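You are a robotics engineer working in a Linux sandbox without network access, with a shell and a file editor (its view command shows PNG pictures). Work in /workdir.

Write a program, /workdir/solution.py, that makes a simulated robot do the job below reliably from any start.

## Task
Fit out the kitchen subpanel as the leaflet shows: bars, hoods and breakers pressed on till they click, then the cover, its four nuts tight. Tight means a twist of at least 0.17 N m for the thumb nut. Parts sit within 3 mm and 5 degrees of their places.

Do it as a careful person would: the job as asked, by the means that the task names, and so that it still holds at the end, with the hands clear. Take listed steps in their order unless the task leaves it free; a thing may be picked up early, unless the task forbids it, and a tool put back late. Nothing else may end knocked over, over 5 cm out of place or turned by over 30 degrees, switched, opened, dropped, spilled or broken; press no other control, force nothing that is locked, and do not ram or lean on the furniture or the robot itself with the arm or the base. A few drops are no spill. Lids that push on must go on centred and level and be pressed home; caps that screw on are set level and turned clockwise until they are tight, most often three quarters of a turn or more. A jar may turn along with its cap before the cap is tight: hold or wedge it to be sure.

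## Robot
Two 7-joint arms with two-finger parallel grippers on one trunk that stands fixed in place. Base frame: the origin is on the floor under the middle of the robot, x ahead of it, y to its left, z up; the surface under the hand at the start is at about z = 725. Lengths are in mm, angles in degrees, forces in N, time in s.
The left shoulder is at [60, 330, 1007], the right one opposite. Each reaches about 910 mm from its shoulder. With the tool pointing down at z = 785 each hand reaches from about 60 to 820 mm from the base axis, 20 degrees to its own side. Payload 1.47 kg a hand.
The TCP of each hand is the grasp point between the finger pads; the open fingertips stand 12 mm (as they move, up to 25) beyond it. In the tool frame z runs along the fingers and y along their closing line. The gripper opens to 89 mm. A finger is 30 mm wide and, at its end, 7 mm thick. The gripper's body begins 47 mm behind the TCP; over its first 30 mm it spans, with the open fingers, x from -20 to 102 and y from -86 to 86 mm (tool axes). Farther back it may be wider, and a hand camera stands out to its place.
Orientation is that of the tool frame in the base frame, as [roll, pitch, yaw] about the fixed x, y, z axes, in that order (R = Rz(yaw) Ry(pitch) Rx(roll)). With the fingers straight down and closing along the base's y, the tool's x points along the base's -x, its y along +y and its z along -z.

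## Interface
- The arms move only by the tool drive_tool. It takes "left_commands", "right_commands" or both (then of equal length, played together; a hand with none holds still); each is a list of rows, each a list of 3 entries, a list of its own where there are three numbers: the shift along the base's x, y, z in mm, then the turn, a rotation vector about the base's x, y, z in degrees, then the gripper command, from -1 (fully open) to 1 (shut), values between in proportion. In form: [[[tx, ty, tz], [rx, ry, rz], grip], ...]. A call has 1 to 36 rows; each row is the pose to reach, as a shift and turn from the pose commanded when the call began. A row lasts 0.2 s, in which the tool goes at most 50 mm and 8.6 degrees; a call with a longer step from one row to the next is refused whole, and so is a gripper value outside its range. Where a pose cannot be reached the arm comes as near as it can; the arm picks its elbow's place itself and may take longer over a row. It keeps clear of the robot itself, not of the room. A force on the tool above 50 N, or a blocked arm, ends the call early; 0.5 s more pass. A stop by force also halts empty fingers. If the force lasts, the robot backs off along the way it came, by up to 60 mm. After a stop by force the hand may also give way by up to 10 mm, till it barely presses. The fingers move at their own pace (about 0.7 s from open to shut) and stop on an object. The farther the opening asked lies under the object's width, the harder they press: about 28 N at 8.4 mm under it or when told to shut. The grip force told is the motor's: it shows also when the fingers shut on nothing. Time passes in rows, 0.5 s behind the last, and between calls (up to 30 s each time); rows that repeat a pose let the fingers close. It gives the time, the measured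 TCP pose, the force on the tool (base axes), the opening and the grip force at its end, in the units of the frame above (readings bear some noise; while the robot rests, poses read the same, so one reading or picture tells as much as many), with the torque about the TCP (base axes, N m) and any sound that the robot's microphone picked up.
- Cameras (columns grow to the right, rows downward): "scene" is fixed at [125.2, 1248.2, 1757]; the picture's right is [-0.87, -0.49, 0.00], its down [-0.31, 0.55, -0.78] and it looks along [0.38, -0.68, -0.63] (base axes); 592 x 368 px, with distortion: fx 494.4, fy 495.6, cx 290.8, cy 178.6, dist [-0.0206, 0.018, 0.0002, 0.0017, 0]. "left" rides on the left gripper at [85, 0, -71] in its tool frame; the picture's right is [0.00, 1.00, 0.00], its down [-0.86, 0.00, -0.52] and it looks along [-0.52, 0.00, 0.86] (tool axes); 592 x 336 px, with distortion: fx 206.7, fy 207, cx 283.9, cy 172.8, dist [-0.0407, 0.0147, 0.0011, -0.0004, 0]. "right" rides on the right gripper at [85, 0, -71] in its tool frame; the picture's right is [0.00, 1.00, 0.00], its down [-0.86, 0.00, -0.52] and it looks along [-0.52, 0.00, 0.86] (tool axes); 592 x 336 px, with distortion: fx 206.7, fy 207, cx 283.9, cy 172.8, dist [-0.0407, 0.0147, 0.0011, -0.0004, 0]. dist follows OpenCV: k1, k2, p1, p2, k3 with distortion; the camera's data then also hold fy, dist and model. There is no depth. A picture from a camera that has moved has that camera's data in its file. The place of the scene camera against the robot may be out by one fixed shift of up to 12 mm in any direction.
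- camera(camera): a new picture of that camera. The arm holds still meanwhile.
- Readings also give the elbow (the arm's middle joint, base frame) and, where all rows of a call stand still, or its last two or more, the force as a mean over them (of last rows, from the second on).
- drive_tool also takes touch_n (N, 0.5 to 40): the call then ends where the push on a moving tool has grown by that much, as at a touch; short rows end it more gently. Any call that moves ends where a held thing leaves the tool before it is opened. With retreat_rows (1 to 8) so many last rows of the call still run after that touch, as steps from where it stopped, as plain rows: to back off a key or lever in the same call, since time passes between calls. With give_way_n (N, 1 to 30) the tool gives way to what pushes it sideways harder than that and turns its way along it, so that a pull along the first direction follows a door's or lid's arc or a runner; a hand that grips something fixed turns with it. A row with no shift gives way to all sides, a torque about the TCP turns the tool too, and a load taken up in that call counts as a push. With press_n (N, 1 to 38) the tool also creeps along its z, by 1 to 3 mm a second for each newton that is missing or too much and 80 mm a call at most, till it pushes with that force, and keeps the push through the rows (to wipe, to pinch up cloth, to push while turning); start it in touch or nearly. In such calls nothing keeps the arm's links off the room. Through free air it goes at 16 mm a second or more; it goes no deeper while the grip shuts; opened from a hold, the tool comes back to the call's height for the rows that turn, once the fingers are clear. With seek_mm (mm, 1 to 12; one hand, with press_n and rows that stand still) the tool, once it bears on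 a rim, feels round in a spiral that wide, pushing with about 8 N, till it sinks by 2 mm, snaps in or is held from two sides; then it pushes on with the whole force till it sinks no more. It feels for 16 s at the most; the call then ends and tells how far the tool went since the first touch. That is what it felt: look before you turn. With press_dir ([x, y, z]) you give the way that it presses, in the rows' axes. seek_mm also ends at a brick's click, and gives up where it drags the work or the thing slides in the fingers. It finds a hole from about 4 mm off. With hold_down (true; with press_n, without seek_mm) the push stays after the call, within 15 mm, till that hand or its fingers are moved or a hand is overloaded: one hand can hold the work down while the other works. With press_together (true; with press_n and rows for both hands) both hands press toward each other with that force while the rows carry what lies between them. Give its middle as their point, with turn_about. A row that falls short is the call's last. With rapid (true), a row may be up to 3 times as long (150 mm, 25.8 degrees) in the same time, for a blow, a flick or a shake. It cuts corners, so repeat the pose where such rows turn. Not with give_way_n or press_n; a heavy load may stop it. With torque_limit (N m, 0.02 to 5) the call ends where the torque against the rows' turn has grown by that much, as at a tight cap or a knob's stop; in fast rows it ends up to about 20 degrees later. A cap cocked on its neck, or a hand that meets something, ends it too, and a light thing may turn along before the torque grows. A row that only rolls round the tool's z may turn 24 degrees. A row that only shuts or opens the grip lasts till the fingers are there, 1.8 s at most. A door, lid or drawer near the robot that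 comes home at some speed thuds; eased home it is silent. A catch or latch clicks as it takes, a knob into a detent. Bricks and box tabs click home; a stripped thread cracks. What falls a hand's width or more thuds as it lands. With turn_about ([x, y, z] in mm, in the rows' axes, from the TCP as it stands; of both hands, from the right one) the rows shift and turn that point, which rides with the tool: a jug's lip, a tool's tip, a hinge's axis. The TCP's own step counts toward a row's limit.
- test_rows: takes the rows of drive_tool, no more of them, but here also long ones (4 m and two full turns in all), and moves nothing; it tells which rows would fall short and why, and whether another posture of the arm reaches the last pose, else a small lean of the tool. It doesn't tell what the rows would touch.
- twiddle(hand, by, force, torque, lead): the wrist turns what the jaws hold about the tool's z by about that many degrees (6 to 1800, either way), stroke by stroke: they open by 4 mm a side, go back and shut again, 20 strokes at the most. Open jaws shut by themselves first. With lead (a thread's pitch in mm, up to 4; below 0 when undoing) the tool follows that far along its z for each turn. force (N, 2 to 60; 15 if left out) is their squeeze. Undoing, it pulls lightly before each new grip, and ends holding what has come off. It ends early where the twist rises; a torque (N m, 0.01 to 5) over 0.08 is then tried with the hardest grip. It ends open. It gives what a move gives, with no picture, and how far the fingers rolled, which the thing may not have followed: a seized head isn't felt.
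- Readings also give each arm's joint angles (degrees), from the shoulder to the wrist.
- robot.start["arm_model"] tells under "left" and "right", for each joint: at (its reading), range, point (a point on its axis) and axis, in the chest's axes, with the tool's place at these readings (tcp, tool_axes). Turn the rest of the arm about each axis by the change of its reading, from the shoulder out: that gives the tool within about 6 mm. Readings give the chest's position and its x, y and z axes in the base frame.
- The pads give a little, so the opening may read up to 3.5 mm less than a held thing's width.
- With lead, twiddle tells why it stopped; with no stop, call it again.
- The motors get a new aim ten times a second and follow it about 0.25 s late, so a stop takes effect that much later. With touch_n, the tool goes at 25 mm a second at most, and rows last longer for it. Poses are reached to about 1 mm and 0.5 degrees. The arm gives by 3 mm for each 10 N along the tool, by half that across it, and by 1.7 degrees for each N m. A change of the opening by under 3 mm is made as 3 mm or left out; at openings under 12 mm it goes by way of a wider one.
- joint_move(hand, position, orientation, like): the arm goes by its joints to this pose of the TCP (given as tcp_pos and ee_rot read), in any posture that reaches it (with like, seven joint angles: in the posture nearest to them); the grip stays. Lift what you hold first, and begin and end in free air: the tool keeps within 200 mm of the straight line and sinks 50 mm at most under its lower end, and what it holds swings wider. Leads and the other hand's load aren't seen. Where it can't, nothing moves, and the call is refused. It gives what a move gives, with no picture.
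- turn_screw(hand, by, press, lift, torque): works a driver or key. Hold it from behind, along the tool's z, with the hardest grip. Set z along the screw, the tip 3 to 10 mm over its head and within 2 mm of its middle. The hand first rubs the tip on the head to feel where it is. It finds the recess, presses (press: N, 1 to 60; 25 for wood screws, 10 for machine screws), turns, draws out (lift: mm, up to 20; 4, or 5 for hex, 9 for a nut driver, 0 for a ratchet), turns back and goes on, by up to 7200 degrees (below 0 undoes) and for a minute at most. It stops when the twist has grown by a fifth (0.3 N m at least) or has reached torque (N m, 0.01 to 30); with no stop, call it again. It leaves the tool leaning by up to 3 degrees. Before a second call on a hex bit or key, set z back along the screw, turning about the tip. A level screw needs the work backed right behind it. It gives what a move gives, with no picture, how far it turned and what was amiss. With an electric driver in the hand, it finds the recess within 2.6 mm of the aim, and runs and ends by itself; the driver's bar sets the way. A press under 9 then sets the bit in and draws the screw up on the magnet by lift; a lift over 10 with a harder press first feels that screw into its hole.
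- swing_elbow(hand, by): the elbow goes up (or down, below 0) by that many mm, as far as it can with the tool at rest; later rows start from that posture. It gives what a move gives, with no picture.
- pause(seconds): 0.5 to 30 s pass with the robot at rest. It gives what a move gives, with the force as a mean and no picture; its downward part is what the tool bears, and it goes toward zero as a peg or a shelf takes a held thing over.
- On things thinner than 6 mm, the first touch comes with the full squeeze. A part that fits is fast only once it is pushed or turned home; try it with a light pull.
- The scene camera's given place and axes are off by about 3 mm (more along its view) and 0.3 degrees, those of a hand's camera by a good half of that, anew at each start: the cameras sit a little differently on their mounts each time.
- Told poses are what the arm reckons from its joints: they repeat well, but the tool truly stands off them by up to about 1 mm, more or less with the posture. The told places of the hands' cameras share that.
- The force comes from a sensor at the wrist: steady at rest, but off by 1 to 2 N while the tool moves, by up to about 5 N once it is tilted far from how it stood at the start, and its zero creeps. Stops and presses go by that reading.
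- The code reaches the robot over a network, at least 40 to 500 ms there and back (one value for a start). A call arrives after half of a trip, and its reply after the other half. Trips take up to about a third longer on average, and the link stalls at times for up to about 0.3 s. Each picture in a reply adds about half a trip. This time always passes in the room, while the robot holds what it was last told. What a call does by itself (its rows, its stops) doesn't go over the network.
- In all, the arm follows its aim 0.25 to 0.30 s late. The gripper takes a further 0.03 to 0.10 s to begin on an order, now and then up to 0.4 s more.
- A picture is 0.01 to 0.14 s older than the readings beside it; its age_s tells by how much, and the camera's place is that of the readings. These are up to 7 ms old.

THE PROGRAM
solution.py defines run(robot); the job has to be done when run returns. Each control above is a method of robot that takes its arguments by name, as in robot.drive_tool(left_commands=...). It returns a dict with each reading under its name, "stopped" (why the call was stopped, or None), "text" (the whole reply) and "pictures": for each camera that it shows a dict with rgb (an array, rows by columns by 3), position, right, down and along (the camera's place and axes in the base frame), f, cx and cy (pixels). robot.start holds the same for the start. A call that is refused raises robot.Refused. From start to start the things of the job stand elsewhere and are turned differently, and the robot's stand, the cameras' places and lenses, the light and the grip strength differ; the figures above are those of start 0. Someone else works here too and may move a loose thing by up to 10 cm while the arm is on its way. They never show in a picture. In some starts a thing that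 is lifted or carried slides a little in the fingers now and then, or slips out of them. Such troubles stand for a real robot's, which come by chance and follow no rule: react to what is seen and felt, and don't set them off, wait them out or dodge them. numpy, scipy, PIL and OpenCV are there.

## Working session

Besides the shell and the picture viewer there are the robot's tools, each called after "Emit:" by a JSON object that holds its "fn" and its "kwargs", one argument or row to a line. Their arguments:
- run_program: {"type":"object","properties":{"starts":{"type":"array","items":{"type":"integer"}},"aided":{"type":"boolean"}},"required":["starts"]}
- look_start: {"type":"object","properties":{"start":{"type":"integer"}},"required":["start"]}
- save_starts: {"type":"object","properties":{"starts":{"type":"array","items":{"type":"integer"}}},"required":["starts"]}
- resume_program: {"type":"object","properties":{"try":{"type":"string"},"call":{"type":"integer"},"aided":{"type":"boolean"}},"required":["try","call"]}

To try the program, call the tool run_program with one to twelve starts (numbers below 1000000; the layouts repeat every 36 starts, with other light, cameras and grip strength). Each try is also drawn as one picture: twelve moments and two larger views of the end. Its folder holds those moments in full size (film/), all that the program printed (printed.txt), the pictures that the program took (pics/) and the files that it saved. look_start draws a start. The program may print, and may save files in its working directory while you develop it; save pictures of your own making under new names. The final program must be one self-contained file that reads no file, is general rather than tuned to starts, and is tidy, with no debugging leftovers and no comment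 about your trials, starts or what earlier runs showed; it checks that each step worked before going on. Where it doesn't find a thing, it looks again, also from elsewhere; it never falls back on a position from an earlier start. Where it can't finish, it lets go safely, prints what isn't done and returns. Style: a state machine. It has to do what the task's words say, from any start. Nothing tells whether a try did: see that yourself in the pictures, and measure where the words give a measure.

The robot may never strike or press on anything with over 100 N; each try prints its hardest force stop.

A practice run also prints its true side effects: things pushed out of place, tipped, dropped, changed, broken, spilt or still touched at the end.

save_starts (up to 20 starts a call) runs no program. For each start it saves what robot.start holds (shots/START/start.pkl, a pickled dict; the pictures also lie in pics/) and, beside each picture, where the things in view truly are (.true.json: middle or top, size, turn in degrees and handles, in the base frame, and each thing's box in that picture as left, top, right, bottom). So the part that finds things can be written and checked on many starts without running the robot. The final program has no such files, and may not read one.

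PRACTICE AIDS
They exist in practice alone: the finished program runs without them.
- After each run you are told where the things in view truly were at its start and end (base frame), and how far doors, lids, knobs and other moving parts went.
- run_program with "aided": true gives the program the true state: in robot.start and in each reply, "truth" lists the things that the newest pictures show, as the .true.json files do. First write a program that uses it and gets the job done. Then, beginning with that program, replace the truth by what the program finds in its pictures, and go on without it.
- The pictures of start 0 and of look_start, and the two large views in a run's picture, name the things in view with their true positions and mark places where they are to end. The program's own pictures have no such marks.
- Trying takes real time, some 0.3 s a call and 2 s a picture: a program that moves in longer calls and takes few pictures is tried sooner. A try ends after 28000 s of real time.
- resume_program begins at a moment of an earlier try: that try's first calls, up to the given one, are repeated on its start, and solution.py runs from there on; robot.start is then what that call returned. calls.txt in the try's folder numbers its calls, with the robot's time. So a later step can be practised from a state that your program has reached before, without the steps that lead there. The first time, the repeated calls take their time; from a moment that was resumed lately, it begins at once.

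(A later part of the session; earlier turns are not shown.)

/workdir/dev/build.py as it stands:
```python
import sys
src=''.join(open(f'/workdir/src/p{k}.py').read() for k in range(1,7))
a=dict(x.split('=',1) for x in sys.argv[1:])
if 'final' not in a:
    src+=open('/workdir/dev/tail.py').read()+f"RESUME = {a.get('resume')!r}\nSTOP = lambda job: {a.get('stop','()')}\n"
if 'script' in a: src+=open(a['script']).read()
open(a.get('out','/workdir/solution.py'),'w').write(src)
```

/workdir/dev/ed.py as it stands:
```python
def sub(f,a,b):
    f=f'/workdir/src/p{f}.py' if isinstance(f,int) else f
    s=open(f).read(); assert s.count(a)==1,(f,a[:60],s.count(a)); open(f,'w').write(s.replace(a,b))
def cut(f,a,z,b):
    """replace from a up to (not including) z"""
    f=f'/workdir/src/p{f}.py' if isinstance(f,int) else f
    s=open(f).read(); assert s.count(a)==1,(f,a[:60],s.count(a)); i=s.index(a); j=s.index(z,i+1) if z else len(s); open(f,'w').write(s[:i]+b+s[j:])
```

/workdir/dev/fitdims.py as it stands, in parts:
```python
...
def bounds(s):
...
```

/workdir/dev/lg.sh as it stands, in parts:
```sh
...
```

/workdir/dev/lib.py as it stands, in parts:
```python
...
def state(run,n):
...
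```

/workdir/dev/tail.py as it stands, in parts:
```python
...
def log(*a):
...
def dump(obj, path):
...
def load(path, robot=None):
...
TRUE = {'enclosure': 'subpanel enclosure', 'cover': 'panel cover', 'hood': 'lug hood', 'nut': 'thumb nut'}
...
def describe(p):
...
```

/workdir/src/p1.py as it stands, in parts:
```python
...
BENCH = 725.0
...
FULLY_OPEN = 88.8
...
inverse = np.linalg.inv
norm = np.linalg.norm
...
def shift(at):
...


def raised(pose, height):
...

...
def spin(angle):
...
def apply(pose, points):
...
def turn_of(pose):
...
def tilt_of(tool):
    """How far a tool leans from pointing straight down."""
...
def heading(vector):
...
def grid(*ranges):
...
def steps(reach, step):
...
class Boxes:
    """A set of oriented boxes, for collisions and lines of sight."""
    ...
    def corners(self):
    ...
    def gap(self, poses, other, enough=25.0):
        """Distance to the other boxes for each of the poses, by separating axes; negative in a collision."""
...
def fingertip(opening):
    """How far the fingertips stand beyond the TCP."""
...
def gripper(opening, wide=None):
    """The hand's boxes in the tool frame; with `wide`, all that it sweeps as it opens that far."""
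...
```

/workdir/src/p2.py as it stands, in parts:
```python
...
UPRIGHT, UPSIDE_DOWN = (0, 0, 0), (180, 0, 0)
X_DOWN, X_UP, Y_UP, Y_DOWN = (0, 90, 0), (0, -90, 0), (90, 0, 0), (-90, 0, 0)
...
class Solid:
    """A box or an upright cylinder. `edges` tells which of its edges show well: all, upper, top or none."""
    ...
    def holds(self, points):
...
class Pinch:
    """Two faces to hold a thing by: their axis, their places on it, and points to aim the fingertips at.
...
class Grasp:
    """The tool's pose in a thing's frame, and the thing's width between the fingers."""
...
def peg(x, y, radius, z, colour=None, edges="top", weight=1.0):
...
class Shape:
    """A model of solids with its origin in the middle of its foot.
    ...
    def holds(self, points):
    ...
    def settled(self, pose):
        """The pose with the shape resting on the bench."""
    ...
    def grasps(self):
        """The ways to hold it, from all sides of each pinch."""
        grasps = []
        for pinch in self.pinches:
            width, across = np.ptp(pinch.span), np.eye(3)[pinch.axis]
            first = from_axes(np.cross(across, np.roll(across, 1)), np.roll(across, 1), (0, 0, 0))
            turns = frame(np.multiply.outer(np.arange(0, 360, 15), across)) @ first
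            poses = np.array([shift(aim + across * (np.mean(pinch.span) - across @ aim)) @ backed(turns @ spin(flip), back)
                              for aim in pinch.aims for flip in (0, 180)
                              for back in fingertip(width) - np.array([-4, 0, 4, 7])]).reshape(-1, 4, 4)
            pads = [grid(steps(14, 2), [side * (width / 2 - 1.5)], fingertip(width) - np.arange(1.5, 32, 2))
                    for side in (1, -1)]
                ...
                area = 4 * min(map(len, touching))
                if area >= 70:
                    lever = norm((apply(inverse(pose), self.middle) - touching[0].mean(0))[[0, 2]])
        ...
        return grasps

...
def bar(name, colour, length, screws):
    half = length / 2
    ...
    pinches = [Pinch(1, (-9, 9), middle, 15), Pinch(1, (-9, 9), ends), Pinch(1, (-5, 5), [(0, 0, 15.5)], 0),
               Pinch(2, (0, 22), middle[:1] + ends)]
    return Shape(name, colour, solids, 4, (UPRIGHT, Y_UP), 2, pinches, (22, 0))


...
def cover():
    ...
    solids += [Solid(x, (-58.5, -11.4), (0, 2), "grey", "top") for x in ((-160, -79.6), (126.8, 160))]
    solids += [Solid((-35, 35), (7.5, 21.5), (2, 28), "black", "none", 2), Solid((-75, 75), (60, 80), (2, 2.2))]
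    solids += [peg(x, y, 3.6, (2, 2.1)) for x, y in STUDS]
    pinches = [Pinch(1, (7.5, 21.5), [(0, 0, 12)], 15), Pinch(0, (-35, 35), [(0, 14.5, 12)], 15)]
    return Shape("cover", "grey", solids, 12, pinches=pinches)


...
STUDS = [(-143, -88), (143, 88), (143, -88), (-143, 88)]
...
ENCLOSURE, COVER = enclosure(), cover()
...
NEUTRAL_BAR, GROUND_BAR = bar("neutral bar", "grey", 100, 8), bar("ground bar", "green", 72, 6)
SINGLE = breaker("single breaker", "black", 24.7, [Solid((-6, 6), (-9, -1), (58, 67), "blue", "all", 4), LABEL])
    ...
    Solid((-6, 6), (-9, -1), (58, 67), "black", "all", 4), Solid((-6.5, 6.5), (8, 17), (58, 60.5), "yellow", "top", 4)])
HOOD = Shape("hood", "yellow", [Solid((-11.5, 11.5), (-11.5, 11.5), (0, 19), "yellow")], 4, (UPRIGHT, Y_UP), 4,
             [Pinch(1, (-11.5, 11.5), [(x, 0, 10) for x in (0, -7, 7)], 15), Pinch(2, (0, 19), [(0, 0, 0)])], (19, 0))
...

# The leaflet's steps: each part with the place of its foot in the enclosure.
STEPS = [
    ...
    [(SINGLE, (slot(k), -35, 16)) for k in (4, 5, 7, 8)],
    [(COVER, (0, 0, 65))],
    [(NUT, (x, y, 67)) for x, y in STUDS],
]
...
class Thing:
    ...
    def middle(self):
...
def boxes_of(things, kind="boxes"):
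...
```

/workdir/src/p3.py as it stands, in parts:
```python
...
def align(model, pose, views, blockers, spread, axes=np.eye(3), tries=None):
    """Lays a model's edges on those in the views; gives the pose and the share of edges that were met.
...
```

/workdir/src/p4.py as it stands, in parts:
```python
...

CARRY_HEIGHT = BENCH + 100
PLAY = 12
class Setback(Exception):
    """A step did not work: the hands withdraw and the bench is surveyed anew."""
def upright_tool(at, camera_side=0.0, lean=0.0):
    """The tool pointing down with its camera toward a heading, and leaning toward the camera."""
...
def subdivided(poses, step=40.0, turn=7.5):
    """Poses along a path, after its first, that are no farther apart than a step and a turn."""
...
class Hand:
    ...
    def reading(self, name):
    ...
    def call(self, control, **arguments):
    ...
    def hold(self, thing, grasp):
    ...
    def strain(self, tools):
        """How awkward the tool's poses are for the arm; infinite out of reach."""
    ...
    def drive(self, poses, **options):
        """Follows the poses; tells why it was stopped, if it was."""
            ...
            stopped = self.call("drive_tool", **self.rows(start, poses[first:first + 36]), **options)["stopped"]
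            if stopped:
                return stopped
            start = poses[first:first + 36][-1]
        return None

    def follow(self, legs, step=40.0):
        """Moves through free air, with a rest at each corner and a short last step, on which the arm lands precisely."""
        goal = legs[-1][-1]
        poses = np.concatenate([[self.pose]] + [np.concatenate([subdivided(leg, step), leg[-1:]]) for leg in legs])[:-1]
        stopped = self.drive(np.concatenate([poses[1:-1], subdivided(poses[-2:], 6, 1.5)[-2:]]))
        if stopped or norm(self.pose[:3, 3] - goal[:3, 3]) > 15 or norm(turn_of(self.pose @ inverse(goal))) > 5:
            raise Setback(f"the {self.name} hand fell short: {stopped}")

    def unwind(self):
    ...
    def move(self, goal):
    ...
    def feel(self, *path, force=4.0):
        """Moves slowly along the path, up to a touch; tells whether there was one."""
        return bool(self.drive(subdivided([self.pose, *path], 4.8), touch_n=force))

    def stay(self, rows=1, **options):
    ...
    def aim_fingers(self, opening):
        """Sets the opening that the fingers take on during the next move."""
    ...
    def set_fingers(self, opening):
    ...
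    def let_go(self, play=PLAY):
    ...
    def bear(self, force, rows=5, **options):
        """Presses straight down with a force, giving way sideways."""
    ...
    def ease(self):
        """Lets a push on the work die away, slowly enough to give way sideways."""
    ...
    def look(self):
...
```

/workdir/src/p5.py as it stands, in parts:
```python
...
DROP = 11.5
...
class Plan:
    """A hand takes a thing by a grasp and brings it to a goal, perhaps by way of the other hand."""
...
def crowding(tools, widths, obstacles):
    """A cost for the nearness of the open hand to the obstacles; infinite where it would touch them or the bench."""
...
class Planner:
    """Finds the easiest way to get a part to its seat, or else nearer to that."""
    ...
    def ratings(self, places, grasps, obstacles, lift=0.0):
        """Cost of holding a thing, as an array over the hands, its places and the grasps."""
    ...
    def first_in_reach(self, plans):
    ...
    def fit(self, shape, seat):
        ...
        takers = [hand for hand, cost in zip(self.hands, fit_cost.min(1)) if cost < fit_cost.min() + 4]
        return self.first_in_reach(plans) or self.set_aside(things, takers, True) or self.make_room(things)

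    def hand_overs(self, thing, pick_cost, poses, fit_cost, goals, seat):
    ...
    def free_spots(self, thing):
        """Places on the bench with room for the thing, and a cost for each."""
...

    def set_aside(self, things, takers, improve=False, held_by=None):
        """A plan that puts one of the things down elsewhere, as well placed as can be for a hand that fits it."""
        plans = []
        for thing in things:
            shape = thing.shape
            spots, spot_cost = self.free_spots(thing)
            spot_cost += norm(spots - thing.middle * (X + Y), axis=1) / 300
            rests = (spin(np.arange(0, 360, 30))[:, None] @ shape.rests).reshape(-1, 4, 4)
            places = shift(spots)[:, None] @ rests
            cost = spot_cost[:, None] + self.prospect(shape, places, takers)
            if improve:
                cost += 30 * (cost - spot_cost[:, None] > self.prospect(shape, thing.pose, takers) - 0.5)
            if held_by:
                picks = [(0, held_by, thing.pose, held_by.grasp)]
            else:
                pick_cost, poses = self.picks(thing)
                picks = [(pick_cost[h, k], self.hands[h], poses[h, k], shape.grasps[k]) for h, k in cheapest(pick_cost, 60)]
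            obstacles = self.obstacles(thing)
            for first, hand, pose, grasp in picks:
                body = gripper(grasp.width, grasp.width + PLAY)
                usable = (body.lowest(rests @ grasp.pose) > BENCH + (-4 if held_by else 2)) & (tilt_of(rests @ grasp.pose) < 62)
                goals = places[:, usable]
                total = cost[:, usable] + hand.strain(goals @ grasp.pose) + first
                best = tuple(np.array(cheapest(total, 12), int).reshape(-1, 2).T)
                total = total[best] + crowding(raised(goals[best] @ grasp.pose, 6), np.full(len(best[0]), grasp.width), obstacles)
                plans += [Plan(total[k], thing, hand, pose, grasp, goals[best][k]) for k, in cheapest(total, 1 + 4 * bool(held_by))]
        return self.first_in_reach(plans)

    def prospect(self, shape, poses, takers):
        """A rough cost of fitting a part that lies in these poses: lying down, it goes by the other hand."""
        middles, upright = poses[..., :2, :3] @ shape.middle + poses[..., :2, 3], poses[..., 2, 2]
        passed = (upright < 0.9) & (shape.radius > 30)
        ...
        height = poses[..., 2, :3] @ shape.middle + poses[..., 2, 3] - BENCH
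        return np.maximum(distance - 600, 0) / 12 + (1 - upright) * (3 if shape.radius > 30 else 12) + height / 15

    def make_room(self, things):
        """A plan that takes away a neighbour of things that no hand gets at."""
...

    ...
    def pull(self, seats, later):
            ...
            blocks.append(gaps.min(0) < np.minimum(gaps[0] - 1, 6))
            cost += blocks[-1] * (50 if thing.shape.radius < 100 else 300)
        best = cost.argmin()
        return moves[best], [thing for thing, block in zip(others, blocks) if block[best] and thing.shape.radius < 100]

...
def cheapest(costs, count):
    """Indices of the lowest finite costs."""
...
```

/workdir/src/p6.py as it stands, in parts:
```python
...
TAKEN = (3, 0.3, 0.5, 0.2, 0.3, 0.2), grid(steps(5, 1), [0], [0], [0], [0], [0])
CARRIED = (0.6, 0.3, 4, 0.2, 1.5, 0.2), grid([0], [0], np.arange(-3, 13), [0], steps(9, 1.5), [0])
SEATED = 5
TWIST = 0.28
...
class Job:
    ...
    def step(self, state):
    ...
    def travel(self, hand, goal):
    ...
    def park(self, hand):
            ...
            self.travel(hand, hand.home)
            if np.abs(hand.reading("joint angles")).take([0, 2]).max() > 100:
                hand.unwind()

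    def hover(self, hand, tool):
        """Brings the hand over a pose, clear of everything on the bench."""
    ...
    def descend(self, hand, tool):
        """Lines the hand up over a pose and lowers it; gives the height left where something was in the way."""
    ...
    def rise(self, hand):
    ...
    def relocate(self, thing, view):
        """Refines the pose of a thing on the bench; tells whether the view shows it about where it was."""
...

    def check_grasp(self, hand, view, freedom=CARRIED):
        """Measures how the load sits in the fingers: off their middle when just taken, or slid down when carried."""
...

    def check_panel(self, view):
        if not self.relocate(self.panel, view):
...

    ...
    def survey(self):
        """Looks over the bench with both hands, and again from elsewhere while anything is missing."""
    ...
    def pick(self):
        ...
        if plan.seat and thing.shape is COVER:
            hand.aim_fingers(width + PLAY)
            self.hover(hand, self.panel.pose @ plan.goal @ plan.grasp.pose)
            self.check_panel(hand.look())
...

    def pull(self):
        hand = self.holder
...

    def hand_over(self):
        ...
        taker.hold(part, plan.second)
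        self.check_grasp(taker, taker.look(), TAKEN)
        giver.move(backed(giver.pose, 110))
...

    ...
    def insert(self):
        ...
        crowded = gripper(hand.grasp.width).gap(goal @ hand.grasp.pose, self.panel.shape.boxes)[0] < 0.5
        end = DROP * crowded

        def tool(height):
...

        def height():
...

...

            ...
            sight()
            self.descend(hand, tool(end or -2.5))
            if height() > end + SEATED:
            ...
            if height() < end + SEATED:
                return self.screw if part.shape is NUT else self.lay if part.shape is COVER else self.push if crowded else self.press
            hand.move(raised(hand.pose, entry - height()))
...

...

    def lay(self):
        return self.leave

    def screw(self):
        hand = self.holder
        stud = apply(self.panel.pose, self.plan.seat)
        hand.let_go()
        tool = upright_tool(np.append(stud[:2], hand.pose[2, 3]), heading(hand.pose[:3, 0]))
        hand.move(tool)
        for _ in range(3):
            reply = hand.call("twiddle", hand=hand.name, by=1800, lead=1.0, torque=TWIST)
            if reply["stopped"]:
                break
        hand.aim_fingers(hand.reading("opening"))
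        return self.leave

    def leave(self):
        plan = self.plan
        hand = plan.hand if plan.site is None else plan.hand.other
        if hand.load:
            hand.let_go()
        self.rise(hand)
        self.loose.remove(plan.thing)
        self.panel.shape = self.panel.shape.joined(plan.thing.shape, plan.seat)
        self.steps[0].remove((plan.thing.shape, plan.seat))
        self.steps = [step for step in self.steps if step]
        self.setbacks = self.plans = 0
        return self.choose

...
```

```bash
cd /workdir && bash dev/lg.sh 015_start7 515 546 "" 170 | grep -v "^== .* survey" | head -50
```

```text
516 t970 l drive8 [414.7 420.2 945.1] F [1.1 -0.3 0.6] o 88.3 
[('enclosur', [647.0, 335.0, 766.0]), ('leaflet', [937.0, 337.0, 857.0]), ('cover', [623.0, -27.0, 739.0]), ('nut', [395.0, 122.0, 733.0]), ('nut', [441.0, 274.0, 733.0])
== 517 choose
518 t976 l drive6 [400.9 579.7 940.8] F [0.3 0.1 0. ] o 88.3 
PLAN cover left cost 2.4 w14 at [630.3 -14.8 755. ] tilt 0 up [0. 0. 1.] -> (0, 0, 65) [661.2 336.5 820. ] tilt 0 up [0. 0. 1.]
== 519 pick
520 t980 l drive13 [661. 336.1 836.5] F [0.5 0.5 0.5] o 26.4 
 align a0521_enclosure met 0.52 moved [0.4 -1.2 0.7] [-0. -0. -0.1] err [0.2 0.1 3.2] yaw -85.36 (-85.0, 0)
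522 t983 l drive12 [630.6 -13.9 850.6] F [0.1 0. 0.3] o 26.4 
 align a0523_cover met 0.97 moved [1.3 -2.1 0.7] [0. -0. -0.3] err [0.4 0.6 0.7] yaw -29.81 (-30.0, 0)
524 t988 l drive21 {T4.0} [631.3 -17.6 754.7] F [0.2 0.2 0.3] o 26.4 
525 t990 l drive1 [631.1 -17.9 755. ] F [-0.6 -0.7 0.5] o 13.9 
 align a0526_cover met 0.26 moved [-0.5 -0.3 0.8] [0.2 0. 0. ] err [-0.2 1.3 0.8] yaw -29.83 (-30.0, 0)
== 526 insert
527 t995 l drive22 [660.7 335.3 855.5] F [0.3 0. -4.6] o 13.9 
 align a0528_cover met 0.40 moved [0. -0.2 2.2] [-0.1 0.2 -0. ] err [-0.8 2. -3.5] yaw -84.90 (-85.0, 1)
529 t996 l drive3 {T4.0} [659.8 334.5 842.2] F [0. 0.4 -4.8] o 13.9 
 align a0530_cover met 0.31 moved [0.1 0.3 6. ] [-0.2 -0.2 0. ] err [-0.2 2.4 2.8] yaw -85.51 (-85.0, 0)
531 t998 l drive4 {T4.0} [659.9 334.9 836.8] F [0.5 0.5 -3.4] o 13.9 TOUCH3
532 t1000 l drive5 {P6 G1} [659.8 334.6 834. ] F [-2.2 -0.8 -0.8] o 13.9 
533 t1003 l drive5 {P10 S4} [659.1 335.6 824.1] F [0.5 0.1 -1.7] o 13.9 went: [-0.7, 1.3, -9.7] | STOP: it sank and bears again, or is held from two sides; the commanded 
== 533 lay
== 533 leave
534 t1004 l drive1 [659.1 335.7 824.2] F [0.7 0.4 0.2] o 25.7 
535 t1005 l drive3 [659.1 335.6 850.4] F [0.3 0.2 -0.1] o 25.7 
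== 535 choose
536 t1009 l drive15 [400. 580.3 940.4] F [0.1 0.1 0. ] o 25.7 
PLAN nut left cost 7.5 w24 at [508.8 177.8 753.9] tilt 0 up [0. 0. 1.] -> (-143, -88, 67) [547.9 469.5 820.9] tilt 0 up [0. 0. 1.]
== 537 pick
538 t1013 l drive12 [509.2 177.1 849.9] F [0.4 0.9 -0.1] o 35.5 
 align a0539_nut met 0.68 moved [0.7 -1.1 -0.3] [0. -0. 0.] err [-0.5 0.6 -0.3] yaw -3.75 (-176.0, 0)
540 t1018 l drive21 {T4.0} [509.4 176.8 753.5] F [0.6 0.3 0.2] o 35.5 
541 t1019 l drive1 [509.1 176.9 753.1] F [0.1 0.1 0.2] o 24.7 
 align a0542_nut met 0.16 moved [-0.3 -0. -0. ] [0. -0. 0.] err [-0.8 0.4 -0. ] yaw -3.75 (-176.0, 0)
!! Setback in pick: the nut doesn't sit in the fingers as it should
== 542 recover
543 t1021 l drive6 [509.3 177.5 853.5] F [0.3 0.5 -0.1] o 24.7 
== 544 put_down
545 t1023 l drive5 [486.4 146.9 853.2] F [0.1 0.4 -0.3] o 24.7 
546 t1029 l drive23 {T4.0} [486.3 146.8 752.9] F [0.5 0.4 0.4] o 24.7 TOUCH23
```

```bash
cd /workdir && cp -r src src_v1 && PYTHONPATH=dev python3 - <<'EOF'
from ed import *
# shapes
sub(2,'''Solid((-35, 35), (7.5, 21.5), (2, 28), "black", "none", 2)''','''Solid((-35, 35), (4.1, 18.1), (2, 28), "black", "none", 2)''')
sub(2,'''[Pinch(1, (7.5, 21.5), [(0, 0, 12)], 15), Pinch(0, (-35, 35), [(0, 14.5, 12)], 15)]''','''[Pinch(1, (4.1, 18.1), [(0, 0, 10)], 15), Pinch(0, (-35, 35), [(0, 11.1, 10)], 15)]''')
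sub(2,'''               Pinch(2, (0, 22), middle[:1] + ends)]
''','''               Pinch(2, (0, 22), middle[:1] + ends)] + [Pinch(0, (-half, half), [(0, 0, 7)])] * (length < 76)
''')
cut(2,'HOOD = Shape(','# The leaflet','''HOOD = Shape("hood", "yellow", [Solid((-11.5, 11.5), (-11.5, 11.5), (0, 19), "yellow")], 4, (UPRIGHT, X_UP, UPSIDE_DOWN), 4,
             [Pinch(1, (-11.5, 11.5), [(x, 0, 10) for x in (0, -7, 7)], 15), Pinch(2, (0, 19), [(0, 0, 0)])], (19, 0))
NUT = Shape("nut", "brass", [peg(0, 0, 12, (6, 16), "brass", "all"), peg(0, 0, 7, (0, 6), "brass", "none"),
                             peg(0, 0, 3.2, (16, 16.1))], 3, (UPRIGHT, X_UP, UPSIDE_DOWN), 24,
            [Pinch(1, (-12, 12), [(0, 0, 11)], 0), Pinch(1, (-12, 12), [(x, 0, 11) for x in (-7, 7)])])

''')
sub(2,'[(COVER, (0, 0, 65))]','[(COVER, (0, 0, 63.5))]')
sub(2,'(x, y, 67)','(x, y, 65.5)')
# hands
sub(4,'''        return bool(self.drive(subdivided([self.pose, *path], 4.8), touch_n=force))
''','''        touched = bool(self.drive(subdivided([self.pose, *path], 4.8), touch_n=force))
        if not touched:
            self.check_arrival(path[-1], 5)
        return touched
''')
sub(4,'''        if stopped or norm(self.pose[:3, 3] - goal[:3, 3]) > 15 or norm(turn_of(self.pose @ inverse(goal))) > 5:
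            raise Setback(f"the {self.name} hand fell short: {stopped}")
''','''        if stopped:
            raise Setback(stopped)
        self.check_arrival(goal, 15)

    def check_arrival(self, goal, slack):
        if norm(self.pose[:3, 3] - goal[:3, 3]) > slack or norm(turn_of(self.pose @ inverse(goal))) > 5:
            raise Setback(f"the {self.name} hand fell short")
''')
sub(4,'CARRY_HEIGHT = BENCH + 100','CARRY_HEIGHT = BENCH + 96')
sub(6,'''            if np.abs(hand.reading("joint angles")).take([0, 2]).max() > 100:
''','''            if (np.abs(hand.reading("joint angles")).take([0, 2]) > (100, 30)).any():
''')
# planner
cut(5,'    def set_aside(','    def prospect(','''    def set_aside(self, things, takers, improve=False, held_by=None):
        """A plan that puts one of the things down elsewhere, as well placed as can be for a hand that fits it."""
        plans = []
        for thing in things:
            shape, obstacles = thing.shape, self.obstacles(thing)
            spots, spot_cost = self.free_spots(thing)
            spot_cost += norm(spots - thing.middle * (X + Y), axis=1) / 300
            places = shift(spots)[:, None, None] @ spin(np.arange(0, 360, 30))[:, None] @ shape.rests
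            cost = self.prospect(shape, places, takers)
            if improve:
                cost[cost > self.prospect(shape, thing.pose, takers) - 0.5] = np.inf
            cost += spot_cost[:, None, None]
            grasps = [held_by.grasp] if held_by else shape.grasps
            ends = shape.rests @ np.array([grasp.pose for grasp in grasps])[:, None]
            lowest = np.array([gripper(grasp.width, grasp.width + PLAY).lowest(end) for grasp, end in zip(grasps, ends)])
            usable = (lowest > BENCH + (-4 if held_by else 2)) & (tilt_of(ends) < 62)
            if held_by:
                picks = [(0, held_by, thing.pose, 0)]
            else:
                outlook = np.where(usable, cost.min((0, 1), initial=np.inf) + (tilt_of(ends) / 30) ** 2, np.inf).min(1)
                pick_cost, poses = self.picks(thing)
                picks = [(pick_cost[h, k], self.hands[h], poses[h, k], k) for h, k in cheapest(pick_cost + outlook, 40)]
            for first, hand, pose, k in picks:
                grasp, goals = grasps[k], places[:, :, usable[k]].reshape(-1, 4, 4)
                total = cost[:, :, usable[k]].ravel() + hand.strain(goals @ grasp.pose) + first
                best = np.array(cheapest(total, 12), int).ravel()
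                total = total[best] + crowding(raised(goals[best] @ grasp.pose, 6), np.full(len(best), grasp.width), obstacles)
                plans += [Plan(total[j], thing, hand, pose, grasp, goals[best[j]]) for j, in cheapest(total, 5 if held_by else 1)]
        return self.first_in_reach(plans)

''')
sub(5,'''        return np.maximum(distance - 600, 0) / 12 + (1 - upright) * (3 if shape.radius > 30 else 12) + height / 15
''','''        return np.maximum(distance - 600, 0) / 12 + (1 - upright) * (3 if shape.radius > 30 else 20) + height / 15
''')
sub(5,'''        return self.first_in_reach(plans) or self.set_aside(things, takers, True) or self.make_room(things)
''','''        return (self.first_in_reach(plans) or self.set_aside(things, takers, True) or self.drag(things)
                or self.make_room(things))
''')
sub(5,'''    def make_room(self, things):''','''    def drag(self, things):
        """A plan that drags one of the things out of a tight spot, under the shut fingertips."""
        plans, moves = [], (spin(np.arange(0, 360, 30))[:, None, :3, 0] * [[30], [55]]).reshape(-1, 3)
        for thing in things:
            shape, obstacles = thing.shape, self.obstacles(thing)
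            gaps = shape.bounds.gap(shift(moves * np.linspace(0, 1, 5)[:, None, None]) @ thing.pose, obstacles, 55)
            gaps, ends = gaps.reshape(5, -1), (thing.middle + moves)[:, :2]
            useful = (gaps.min(0) > gaps[0] - 1) & (gaps[-1] > gaps[0] + 10)
            useful &= ((ends > self.job.area[0]) & (ends < self.job.area[1])).all(1)
            top = np.append(thing.middle[:2], boxes_of([thing]).corners()[..., 2].max() + fingertip(0))
            grasps = [Grasp(inverse(thing.pose) @ upright_tool(top, turn) @ shift(off * X), 0.0, abs(off) / 4)
                      for turn in range(0, 360, 15) for off in (0, -9, 9)]
            places = shift(np.r_[[0 * Z], moves[useful]]) @ thing.pose
            cost = self.ratings(places, grasps, obstacles)
            cost = cost[:, :1] + cost[:, 1:] + (norm(moves, axis=1) / 10 - gaps[-1] / 2)[useful, None]
            plans += [Plan(cost[h, j, k], thing, self.hands[h], thing.pose, grasps[k], places[j + 1])
                      for h, j, k in cheapest(cost, 5)]
        return self.first_in_reach(plans)

    def make_room(self, things):''')
sub(5,'''            cost += blocks[-1] * (50 if thing.shape.radius < 100 else 300)
''','''            cost += blocks[-1] * 50 + (gaps[-1] < 22) * 25 if thing.shape.radius < 100 else blocks[-1] * 300
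''')
# job
cut(6,'TAKEN = ','SEATED =','''TAKEN = (3, 0.5, 0.5, 0.2, 0.3, 0.2), grid(steps(5, 1), [0], [0], [0], [0], [0])
CARRIED = (0.6, 0.5, 4, 0.2, 1.5, 0.2), grid([0], [0], np.arange(-3, 13), [0], steps(9, 1.5), [0])
THREAD = 6
''')
cut(6,'    def check_grasp(','    def check_panel','''    def measure_grasp(self, hand, view, freedom):
        """Measures how the load sits in the fingers: off their middle when just taken, or slid down when carried."""
        part, tool = hand.load, hand.pose
        blockers = boxes_of([self.panel], "cores") if freedom is TAKEN else Boxes()
        pose, met = align(part.shape, part.pose, [view], blockers, freedom[0], tool[:3, :3], freedom[1])
        if met >= 0.25:
            hand.hold(part, replace(hand.grasp, pose=inverse(pose) @ tool))
        return met >= 0.25

    def check_grasp(self, hand, view):
        if not self.measure_grasp(hand, view, CARRIED):
            raise Setback(f"the {hand.load.shape.name} doesn't sit in the fingers as it should")

''')
cut(6,'''        hand.aim_fingers(width + PLAY)
        self.hover(hand, thing.pose @ plan.grasp.pose)''','    def pull(self):','''        hand.aim_fingers(width + PLAY if width else 0)
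        self.hover(hand, thing.pose @ plan.grasp.pose)
        if not self.relocate(thing, hand.look()):
            raise Setback(f"the {thing.shape.name} is not where it was")
        if norm(thing.middle - apply(plan.pose, thing.shape.middle)) > 4:
            return self.choose
        tool = thing.pose @ plan.grasp.pose
        self.failures.append((hand, tool))
        if self.descend(hand, tool) > 3:
            raise Setback(f"something is in the way at the {thing.shape.name}")
        if not width:
            return self.drag
        hand.set_fingers(0)
        if not hand.holds(width):
            hand.set_fingers(width + PLAY)
            raise Setback(f"the fingers missed the {thing.shape.name}")
        self.failures.pop()
        hand.hold(thing, replace(plan.grasp, pose=plan.grasp.pose @ shift((inverse(tool) @ hand.pose)[:3, 3] * (X + Z))))
        if thing is self.panel:
            return self.pull
        self.measure_grasp(hand, hand.look(), TAKEN)
        return self.put_down if not plan.seat else self.insert if plan.site is None else self.hand_over

    def drag(self):
        plan, hand = self.plan, self.plan.hand
        if not hand.feel(raised(hand.pose, -6)):
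            raise Setback(f"the fingertips missed the {plan.thing.shape.name}")
        goal = shift((plan.goal - plan.pose)[:3, 3]) @ hand.pose
        hand.drive(subdivided([hand.pose, goal], 4), press_n=5, press_dir=[0, 0, -1])
        self.rise(hand)
        return self.survey

''')
sub(6,'''        self.check_grasp(taker, taker.look(), TAKEN)''','''        self.measure_grasp(taker, taker.look(), TAKEN)''')
sub(6,'''        end = DROP * crowded
''','''        end, slack = (THREAD, 3.3) if part.shape is NUT else (DROP * crowded, SEATED)
''')
cut(6,'            self.descend(hand, tool(end or -2.5))','                return self.screw','''            self.descend(hand, tool(end if crowded else end - 2.5))
            if height() > end + slack:
                hand.bear(6)
            if height() > end + slack and not crowded:
                hand.bear(10, seek_mm=4)
            if height() < end + slack:
''')
cut(6,'    def lay(self):','    def leave(self):','''    def lay(self):
        """Makes sure that the cover lies flat, with all four studs through it."""
        hand = self.holder
        hand.bear(8)
        self.check_grasp(hand, hand.look())
        hand.ease()
        holes = np.c_[STUDS, np.zeros(4)]
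        if (apply(hand.load.pose, holes) - apply(self.panel.pose @ self.plan.goal, holes))[:, 2].max() > 7:
            raise Setback("the cover hangs on a stud")
        return self.leave

    def screw(self):
        """Runs the nut down its stud until the twist tells that it is tight."""
        hand, turned, stopped = self.holder, 0, None
        at = apply(self.panel.pose, self.plan.seat) + (THREAD + 3.5 + fingertip(hand.grasp.width)) * Z
        hand.let_go()
        hand.move(upright_tool(at, heading(hand.pose[:3, 0])))
        for _ in range(4):
            if not stopped and turned < 540 * THREAD:
                reply = hand.call("twiddle", hand=hand.name, by=1800, lead=1.0, torque=TWIST)
                turned, stopped = turned + abs(reply["fingers rolled"]), reply["stopped"]
        hand.aim_fingers(hand.reading("opening"))
        if "torque" not in str(stopped) or turned < 180 * THREAD:
            raise Setback(f"the nut isn't tight after {turned:.0f} degrees: {stopped}")
        return self.leave

''')
EOF
export OMP_NUM_THREADS=1 OPENBLAS_NUM_THREADS=1; (python3 dev/sim.py 0 1 2 > /tmp/a.txt 2>&1 & python3 dev/sim.py 3 4 5 > /tmp/b.txt 2>&1; wait); cat /tmp/a.txt /tmp/b.txt
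```

```text
0 11s NB>r12 GBl6 Hl4 Hl6 DB>r7 GFB>r11 GFB>r15 SB>r11 SB>r18 SB>r11 SB>r12 [nl4] [el1[-40.  50.]] Cl4 Nl7 Nl9 Nl8 [nl4] Nl8
1 7s NB>r11 [gbl10] GB>r12 Hl4 Hl6 [dbr17] DB>r7 GFB>r11 GFB>r16 SB>r11 SB>r18 SB>r11 [sbl8] SB>r11 [el1[-20.   0.]] Cl4 Nl7 Nl8 Nl7 Nl10
2 8s NB>r12 [gbl7] GB>r9 [nl4] [el1[-50.  70.]] Hl5 Hl6 DB>r8 GFB>r11 GFB>r8 SB>r11 SB>r18 SB>r11 SB>r13 [el1[-40.   0.]] Cl4 Nl9 Nl7 Nl8 Nr7
3 11s NB>r12 GB>r9 [nl4] [el1[-90. -40.]] Hl5 Hr8 DB>r8 GFB>r11 GFB>r8 SB>r11 SB>r18 SB>r11 SB>r12 Cl4 Nr8 Nl8 Nl8 Nr7
4 8s [gbl6] [el1[-40.  50.]] NBl6 [gbl18] GB>r11 Hl4 Hl5 DB>r12 GFB>r11 GFB>r9 SB>r11 SB>r18 SB>r11 [sbr12] SB>r11 [el1[-70.   0.]] Cl3 Nl7 Nl9 Nr7 Nl9
5 8s NB>r11 GB>r12 Hl4 Hl5 DB>r7 [gfbr12] GFBl8 [gfbr14] GFB>r7 SB>r10 SB>r18 SB>r11 SB>r11 [nl3] [el1[-50.  60.]] Cl4 Nl7 Nl9 Nl9 Nl9
```

```bash
cd /workdir && cat > dev/y2.py <<'EOF'

def until_choose(job, state):
    while state and state not in (job.choose, job.survey):
        log('==', job.hands[0].robot.n, state.__name__)
        import io, contextlib
        out = io.StringIO()
        with contextlib.redirect_stdout(out): state = job.step(state)
        if out.getvalue(): log('!!', out.getvalue().strip()); print(out.getvalue().strip()[:150])
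    return state
def tr(job, thing):
    th = [t for t in job.hands[0].robot.last.get('truth') or [] if t['name'] == TRUE.get(thing.shape.name, thing.shape.name)]
    return (lambda t: (t['centre'], t['yaw'], t['tilt']))(min(th, key=lambda t: norm(thing.middle - t['centre']))) if th else None
def orbit(job, hand, thing, tag):
    hand.aim_fingers(FULLY_OPEN); ns = []
    out = heading(thing.middle - hand.shoulder)
    for turn in (0, 100, -100):
        tool = upright_tool(thing.middle * (X + Y) + 840 * Z, out + turn) @ shift((-10, 0, 0))
        try: job.travel(hand, tool)
        except Setback as e: log(e); continue
        hand.look(); ns.append(hand.robot.n)
    print(tag, ns, thing.middle, thing.pose[:3, 2], tr(job, thing))
def turn_to(job, thing, up):
    class P(Planner):
        def prospect(s, shape, poses, takers): return 30 * np.abs(poses[..., 2, 2] - up)
    for h in job.hands: job.park(h)
    job.plan = P(job).set_aside([thing], job.hands, True)
    if not job.plan: print('no plan'); return
    log(describe(job.plan)); hand = job.plan.hand
    until_choose(job, job.pick)
    orbit(job, hand, thing, f'{thing.shape.name} {up}')
def experiment(job, state):
    job.survey()
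    of = lambda s: sorted([t for t in job.loose if t.shape is s], key=lambda t: t.middle[0])
    for shape in (HOOD, NUT):
        t = of(shape)[0]
        turn_to(job, t, 0); turn_to(job, t, -1)
    turn_to(job, of(HOOD)[1], 0)
    for t in (of(NUT)[1], of(GROUND_BAR)[0], of(SINGLE)[0], of(HOOD)[0]):
        for h in job.hands: job.park(h)
        job.plan = Planner(job).drag([t])
        if not job.plan: print('no drag', t.shape.name); continue
        log(describe(job.plan)); before = t.middle; goal = job.plan.goal
        until_choose(job, job.pick); job.plan.hand.look(); t.pose = goal
        print('drag', t.shape.name, before, t.middle, tr(job, t))
    job.survey()
    for t in job.loose:
        if t.shape in (HOOD, NUT): print(t.shape.name, None if t.pose is None else (t.middle, t.pose[:3, 2]))
    dump((job, 'choose'), f'j{job.hands[0].robot.n:04d}_choose.pkl'); print('end', job.hands[0].robot.n)
    return None
EOF
python3 dev/build.py script=dev/y2.py
```

```text
(no output)
```

Emit:
{"fn": "run_program", "kwargs": {
  "starts": [1,2],
  "aided": true
}}

```text
start 1: the program ran to its end; ended at 157 s after 85 calls; force stops 0; side effects: none; picture: runs/016_start1/film.png
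truly, at the start (base frame, mm): subpanel enclosure middle [667.0, 324.0, 764.0], turned -93.0 degrees; panel cover middle [640.0, 658.0, 739.0], turned -8.0 degrees; neutral bar middle [505.0, -7.0, 734.0], turned -96.0 degrees; ground bar middle [458.0, 472.0, 734.0], turned 76.0 degrees; lug hood middle [459.0, 122.0, 734.0], turned -66.0 degrees; lug hood middle [576.0, 85.0, 734.0], turned 153.0 degrees; double breaker middle [825.0, -126.0, 750.0], turned -64.0 degrees; ground fault breaker middle [592.0, -17.0, 737.0], turned 136.0 degrees; single breaker middle [458.0, 255.0, 737.0], turned -69.0 degrees; single breaker middle [473.0, -113.0, 737.0], turned -4.0 degrees; ground fault breaker middle [760.0, 92.0, 737.0], turned -111.0 degrees; single breaker middle [773.0, -9.0, 737.0], turned 175.0 degrees; single breaker middle [590.0, -186.0, 737.0], turned -97.0 degrees; thumb nut middle [426.0, 334.0, 733.0], turned -132.0 degrees; thumb nut middle [472.0, 386.0, 733.0], turned -11.0 degrees; thumb nut middle [441.0, 52.0, 733.0], turned -177.0 degrees
truly, at the end (base frame, mm): subpanel enclosure middle [667.0, 324.0, 764.0], turned -93.0 degrees; panel cover middle [640.0, 658.0, 739.0], turned -8.0 degrees; neutral bar middle [505.0, -7.0, 734.0], turned -96.0 degrees; ground bar middle [481.0, 486.0, 734.0], turned 76.0 degrees; lug hood middle [429.0, 122.0, 734.0], turned -66.0 degrees; lug hood middle [576.0, 85.0, 734.0], turned 153.0 degrees; double breaker middle [825.0, -126.0, 750.0], turned -64.0 degrees; ground fault breaker middle [592.0, -17.0, 737.0], turned 136.0 degrees; single breaker middle [460.0, 226.0, 737.0], turned -70.0 degrees; single breaker middle [473.0, -113.0, 737.0], turned -4.0 degrees; ground fault breaker middle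 [760.0, 92.0, 737.0], turned -111.0 degrees; single breaker middle [773.0, -9.0, 737.0], turned 175.0 degrees; single breaker middle [590.0, -186.0, 737.0], turned -97.0 degrees; thumb nut middle [426.0, 334.0, 733.0], turned -132.0 degrees; thumb nut middle [472.0, 386.0, 733.0], turned -11.0 degrees; thumb nut middle [427.0, 27.0, 733.0], turned -177.0 degrees
no plan
no plan
no plan
no plan
no plan
drag nut [441.6  54.  733. ] [426.6  28.  733. ] ([427.0, 27.0, 733.0], -177.0, 0)
drag ground bar [457.9 472.9 734. ] [483.9 487.9 734. ] ([481.0, 486.0, 734.0], 76.0, 90)
drag single breaker [457.9 255.4 737.4] [457.9 225.4 737.4] ([460.0, 226.0, 737.0], -70.0, 90)
drag hood [458.7 124.  734.5] [428.7 124.  734.5] ([429.0, 122.0, 734.0], -66.0, 0)
hood (array([575.2,  84.8, 734.5]), array([-0., -0., -1.]))
hood (array([428.6, 123.1, 734.5]), array([-0.,  0., -1.]))
nut (array([511.2,  85. , 733. ]), array([0., 0., 1.]))
nut (array([471.4, 386.8, 733. ]), array([0., 0., 1.]))
nut (array([427. ,  30.1, 733. ]), array([0., 0., 1.]))
nut (array([425.9, 335.8, 733. ]), array([0., 0., 1.]))
end 85
left: 16 t None real 193

start 2: the program ran to its end; ended at 153 s after 82 calls; force stops 0; side effects: none; picture: runs/016_start2/film.png
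truly, at the start (base frame, mm): subpanel enclosure middle [707.0, 153.0, 764.0], turned 92.0 degrees; panel cover middle [623.0, 562.0, 739.0], turned 2.0 degrees; neutral bar middle [512.0, 102.0, 734.0], turned 24.0 degrees; ground bar middle [586.0, 388.0, 734.0], turned -114.0 degrees; lug hood middle [488.0, 306.0, 734.0], turned 54.0 degrees; lug hood middle [515.0, 206.0, 734.0], turned 73.0 degrees; double breaker middle [747.0, -298.0, 750.0], turned -71.0 degrees; ground fault breaker middle [530.0, -27.0, 737.0], turned -146.0 degrees; single breaker middle [436.0, -56.0, 737.0], turned -157.0 degrees; single breaker middle [796.0, -130.0, 737.0], turned 26.0 degrees; ground fault breaker middle [631.0, -257.0, 737.0], turned 164.0 degrees; single breaker middle [491.0, -200.0, 737.0], turned 172.0 degrees; single breaker middle [660.0, -136.0, 737.0], turned -81.0 degrees; thumb nut middle [552.0, 258.0, 733.0], turned -27.0 degrees; thumb nut middle [431.0, 205.0, 733.0], turned -67.0 degrees; thumb nut middle [635.0, -47.0, 733.0], turned -140.0 degrees
truly, at the end (base frame, mm): subpanel enclosure middle [707.0, 153.0, 764.0], turned 92.0 degrees; panel cover middle [623.0, 562.0, 739.0], turned 2.0 degrees; neutral bar middle [512.0, 102.0, 734.0], turned 24.0 degrees; ground bar middle [560.0, 373.0, 734.0], turned -114.0 degrees; lug hood middle [488.0, 306.0, 734.0], turned 54.0 degrees; lug hood middle [468.0, 250.0, 734.0], turned 74.0 degrees; double breaker middle [747.0, -298.0, 750.0], turned -71.0 degrees; ground fault breaker middle [530.0, -27.0, 737.0], turned -146.0 degrees; single breaker middle [411.0, -72.0, 737.0], turned 172.0 degrees; single breaker middle [796.0, -130.0, 737.0], turned 26.0 degrees; ground fault breaker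 middle [631.0, -257.0, 737.0], turned 164.0 degrees; single breaker middle [491.0, -200.0, 737.0], turned 172.0 degrees; single breaker middle [660.0, -136.0, 737.0], turned -81.0 degrees; thumb nut middle [552.0, 258.0, 733.0], turned -27.0 degrees; thumb nut middle [431.0, 205.0, 733.0], turned -67.0 degrees; thumb nut middle [417.0, 32.0, 733.0], turned -112.0 degrees
no plan
no plan
no plan
no plan
Setback in pick: the fingers missed the hood
hood 0 [35, 37, 39] [517.  207.1 734.5] [0. 0. 1.] ([468.0, 250.0, 734.0], 74.0, 0)
no drag nut
drag ground bar [586.5 388.8 734. ] [560.5 373.8 734. ] ([560.0, 373.0, 734.0], -114.0, 90)
drag single breaker [436.6 -55.  737.4] [410.6 -70.  737.4] ([411.0, -72.0, 737.0], 172.0, 90)
no drag hood
hood (array([468.3, 249.8, 734.5]), array([-0., -0., -1.]))
hood (array([488.6, 306.3, 734.5]), array([ 0.,  0., -1.]))
nut (array([552.9, 258.3, 733. ]), array([0., 0., 1.]))
nut (array([431.7, 205.8, 733. ]), array([0., 0., 1.]))
nut (array([634.9, -47.1, 733. ]), array([0., 0., 1.]))
nut (array([417.1,  33. , 733. ]), array([0., 0., 1.]))
end 82
left: 16 t None real 178
```

```bash
cd /workdir && cat > /tmp/t.py <<'EOF'
exec(open('/workdir/dev/lib.py').read())
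for sh in (HOOD,NUT):
    G=sh.grasps; print(sh.name,len(G))
    ends=sh.rests@np.array([g.pose for g in G])[:,None]
    low=np.array([gripper(g.width,g.width+PLAY).lowest(e) for g,e in zip(G,ends)])-BENCH
    T=tilt_of(ends)
    for a,b in ((0,1),(1,2)):
        ok=np.flatnonzero((low[:,a]>-1)&(low[:,b]>-1)&(T[:,a]<62)&(T[:,b]<62))
        for k in ok: print(a,b,T[k].round(),low[k],f'{G[k].cost:.1f}',G[k].width,'cam z',ends[k,a,2,0].round(2))
EOF
python3 /tmp/t.py
```

```text
hood 728
0 1 [ 60.  30. 120.] [  -1.     7.5 -242.1] 2.7 23.0 cam z 0.87
0 1 [ 30.  60. 150.] [   6.     0.5 -325.9] 3.1 23.0 cam z -0.5
0 1 [ 60.  30. 120.] [  -1.     0.5 -242.1] 1.7 23.0 cam z 0.87
0 1 [ 45.  45. 135.] [  -0.6    2.9 -291.5] 3.8 23.0 cam z 0.71
0 1 [ 30.  60. 150.] [   2.5    5.5 -322.4] 3.1 23.0 cam z -0.5
0 1 [ 30.  60. 150.] [  -1.     3.5 -318.9] 2.0 23.0 cam z -0.5
1 2 [150.  60.  30.] [-324.9    0.5    5. ] 2.6 23.0 cam z 0.87
1 2 [150.  60.  30.] [-321.4    5.5    1.5] 2.8 23.0 cam z 0.87
nut 296
0 1 [ 60.  30. 120.] [   0.     1.  -246.1] 3.8 24 cam z 0.87
```

```bash
cd /workdir && PYTHONPATH=dev python3 - <<'EOF'
from ed import *
cut(2,'HOOD = Shape(','# The leaflet','''HOOD = Shape("hood", "yellow", [Solid((-11.5, 11.5), (-11.5, 11.5), (0, 19), "yellow")], 4, (UPRIGHT, X_UP, UPSIDE_DOWN), 4,
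             [Pinch(1, (-11.5, 11.5), [(x, 0, 10) for x in (0, -7, 7)], 15), Pinch(1, (-11.5, 11.5), grid([0, -7, 7], [0], [3, 16])),
              Pinch(2, (0, 19), [(0, 0, 0)])], (19, 0))
NUT = Shape("nut", "brass", [peg(0, 0, 12, (6, 16), "brass", "all"), peg(0, 0, 7, (0, 6), "brass", "none"),
                             peg(0, 0, 3.2, (16, 16.1))], 3, (UPRIGHT, X_UP, UPSIDE_DOWN), 12,
            [Pinch(1, (-12, 12), [(0, 0, 11)], 0), Pinch(1, (-12, 12), grid([-8.5, -3, 3, 8.5], [0], [6, 10.5, 15.5]))])

''')
sub(2,'if area >= 70:','if area >= 56:')
cut(5,'            lowest = np.array([gripper(','        return self.first_in_reach(plans)\n\n    def prospect','''            lowest = np.array([gripper(grasp.width, grasp.width + PLAY).lowest(end) for grasp, end in zip(grasps, ends)])
            falls = np.maximum(BENCH + 2.5 - lowest, 0)
            fall_cost = np.where((falls < 16) & (tilt_of(ends) < 62), falls, np.inf)
            if held_by:
                picks = [(0, held_by, thing.pose, 0)]
            else:
                outlook = (cost.min((0, 1), initial=np.inf) + fall_cost + (tilt_of(ends) / 30) ** 2).min(1)
                pick_cost, poses = self.picks(thing)
                picks = [(pick_cost[h, k], self.hands[h], poses[h, k], k) for h, k in cheapest(pick_cost + outlook, 40)]
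            for first, hand, pose, k in picks:
                grasp, usable = grasps[k], np.isfinite(fall_cost[k])
                goals = raised(places[:, :, usable], falls[k, usable]).reshape(-1, 4, 4)
                total = (cost + fall_cost[k])[:, :, usable].ravel() + hand.strain(goals @ grasp.pose) + first
                best = np.array(cheapest(total, 12), int).ravel()
                total = total[best] + crowding(goals[best] @ grasp.pose, np.full(len(best), grasp.width), obstacles)
                plans += [Plan(total[j], thing, hand, pose, grasp, goals[best[j]]) for j, in cheapest(total, 5 if held_by else 1)]
''')
sub(6,'''        hand.let_go()
        part.pose = part.shape.settled(part.pose)
''','''        hand.let_go()
        part.pose = part.shape.settled(part.pose)
        self.outdated |= not np.allclose(goal[2], self.plan.pose[2], atol=0.5)
''')
EOF
cat > /tmp/t.py <<'EOF'
exec(open('/workdir/dev/lib.py').read())
job=state('016_start1',85)
for sh in (HOOD,NUT):
    t=sorted([t for t in job.loose if t.shape is sh],key=lambda t:t.middle[0])[0]; m=t.middle*(X+Y); print(len(sh.grasps))
    for r in (0,1,2):
      for a in (0,100,200):
        t.pose=shift(m)@spin(a)@sh.rests[r]; t0=time.time()
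        p=Planner(job).set_aside([t],job.hands,True); print(r,a,f'{time.time()-t0:.1f}s',p and describe(p).replace('PLAN ',''), p and (sh.bounds.lowest(p.goal)-BENCH).round(1))
EOF
python3 /tmp/t.py
```

```text
1724
0 0 0.3s None None
0 100 0.2s None None
0 200 0.2s None None
1 0 0.4s hood right cost 9.7 w23 at [406.6 123.1 752.5] tilt 60 up [1. 0. 0.] -> None [431.7 141.3 756.6] tilt 30 up [0. 0. 1.] 0.1
1 100 0.4s hood right cost 9.8 w23 at [432.5 101.4 752.5] tilt 60 up [1. 0. 0.] -> None [431.7 141.3 756.6] tilt 30 up [0. 0. 1.] 0.1
1 200 0.2s hood left cost 22.5 w23 at [445.7 129.3 761.1] tilt 45 up [-1. -0.  0.] -> None [427.4 106.1 760.7] tilt 45 up [0. 0. 1.] 8.1
2 0 0.4s hood right cost 30.3 w23 at [428.6 101.5 753.5] tilt 60 up [ 0.  0. -1.] -> None [430.2 143.9 758.1] tilt 30 up [1. 0. 0.] 0.0
2 100 0.4s hood right cost 30.4 w23 at [407.4 119.4 753.5] tilt 60 up [-0. -0. -1.] -> None [430.2 143.9 758.1] tilt 30 up [1. 0. 0.] 0.0
2 200 0.4s hood right cost 30.0 w23 at [423.2 138.2 756.5] tilt 30 up [ 0.  0. -1.] -> None [439.7 105.4 753. ] tilt 60 up [1. 0. 0.] 0.5
1441
0 0 0.3s None None
0 100 0.3s None None
0 200 0.3s None None
1 0 0.2s nut right cost 17.6 w24 at [406.3 335.8 752.5] tilt 60 up [1. 0. 0.] -> None [488.1 134.8 756.6] tilt 30 up [0. 0. 1.] 4.0
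1 100 0.3s nut left cost 21.2 w24 at [428.1 323.  758.1] tilt 30 up [1. 0. 0.] -> None [440.4 747.  752.9] tilt 60 up [0. 0. 1.] 7.0
1 200 0.1s None None
2 0 0.1s None None
2 100 0.1s None None
2 200 0.1s None None
```

```bash
cd /workdir && cat > /tmp/t.py <<'EOF'
exec(open('/workdir/dev/lib.py').read())
sh=NUT; G=sh.grasps
ends=sh.rests@np.array([g.pose for g in G])[:,None]
low=np.array([gripper(g.width,g.width+PLAY).lowest(e) for g,e in zip(G,ends)])-BENCH
T=tilt_of(ends)
for a,b in ((1,0),(2,1)):
    ok=np.flatnonzero((low[:,a]>0)&(low[:,b]>-18)&(T[:,a]<62)&(T[:,b]<62))
    for k in ok[np.argsort(-low[ok,b])][:7]: print(a,b,T[k].round(),low[k,[a,b]],f'{G[k].cost:.1f}','cam z',ends[k,a,2,0].round(2), apply(G[k].pose,[0,0,fingertip(24)]))
job=state('016_start1',85)
for sh in (HOOD,NUT):
  t=[t for t in job.loose if t.shape is sh][0]; job.loose=[x for x in job.loose if x.shape.radius<30]
  for m in ((450,-150,0),(600,-150,0),(750,-150,0)):
    out=[]
    for a in range(0,360,30):
        t.pose=shift(m)@spin(a)@sh.rests[1]
        p=Planner(job).set_aside([t],job.hands,True); out.append(f'{p.hand.name[0]}{p.cost:.0f}' if p else '--')
    print(sh.name,m,*out)
EOF
python3 /tmp/t.py
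```

```text
1 0 [ 60.  30. 120.] [1.5 2.5] 5.3 cam z -0.5 [-3.   0.  15.5]
1 0 [ 30.  60. 150.] [ 0.  -0.5] 3.1 cam z 0.87 [1. 0. 7.]
1 0 [ 30.  60. 150.] [ 5.5 -0.5] 5.4 cam z 0.87 [6.5 0.  7. ]
1 0 [ 60.  30. 120.] [ 1.4 -1. ] 3.7 cam z -0.5 [-3.1  0.  12. ]
1 0 [ 30.  60. 150.] [ 2.  -1.5] 3.4 cam z 0.87 [3. 0. 6.]
1 0 [ 60.  30. 120.] [ 1.5 -2.5] 3.0 cam z -0.5 [-3.   0.  10.5]
1 0 [ 30.  60. 150.] [ 4.  -3.1] 3.6 cam z 0.87 [5.  0.  4.4]
hood (450, -150, 0) l9 l10 l10 r10 r10 r10 r10 l10 l10 l9 r10 l11
hood (600, -150, 0) l9 l11 r9 r10 r10 r10 r15 r19 r11 l10 r10 r9
hood (750, -150, 0) l11 r11 r9 r11 r23 r23 r23 r23 r23 r23 l10 r9
nut (450, -150, 0) l15 l15 l18 r15 r16 r18 r18 l18 l15 l14 r16 l16
nut (600, -150, 0) l14 l17 r14 r15 r16 r18 r21 r24 r18 l15 r15 r15
nut (750, -150, 0) -- -- r17 -- -- -- -- -- r27 -- -- --
```

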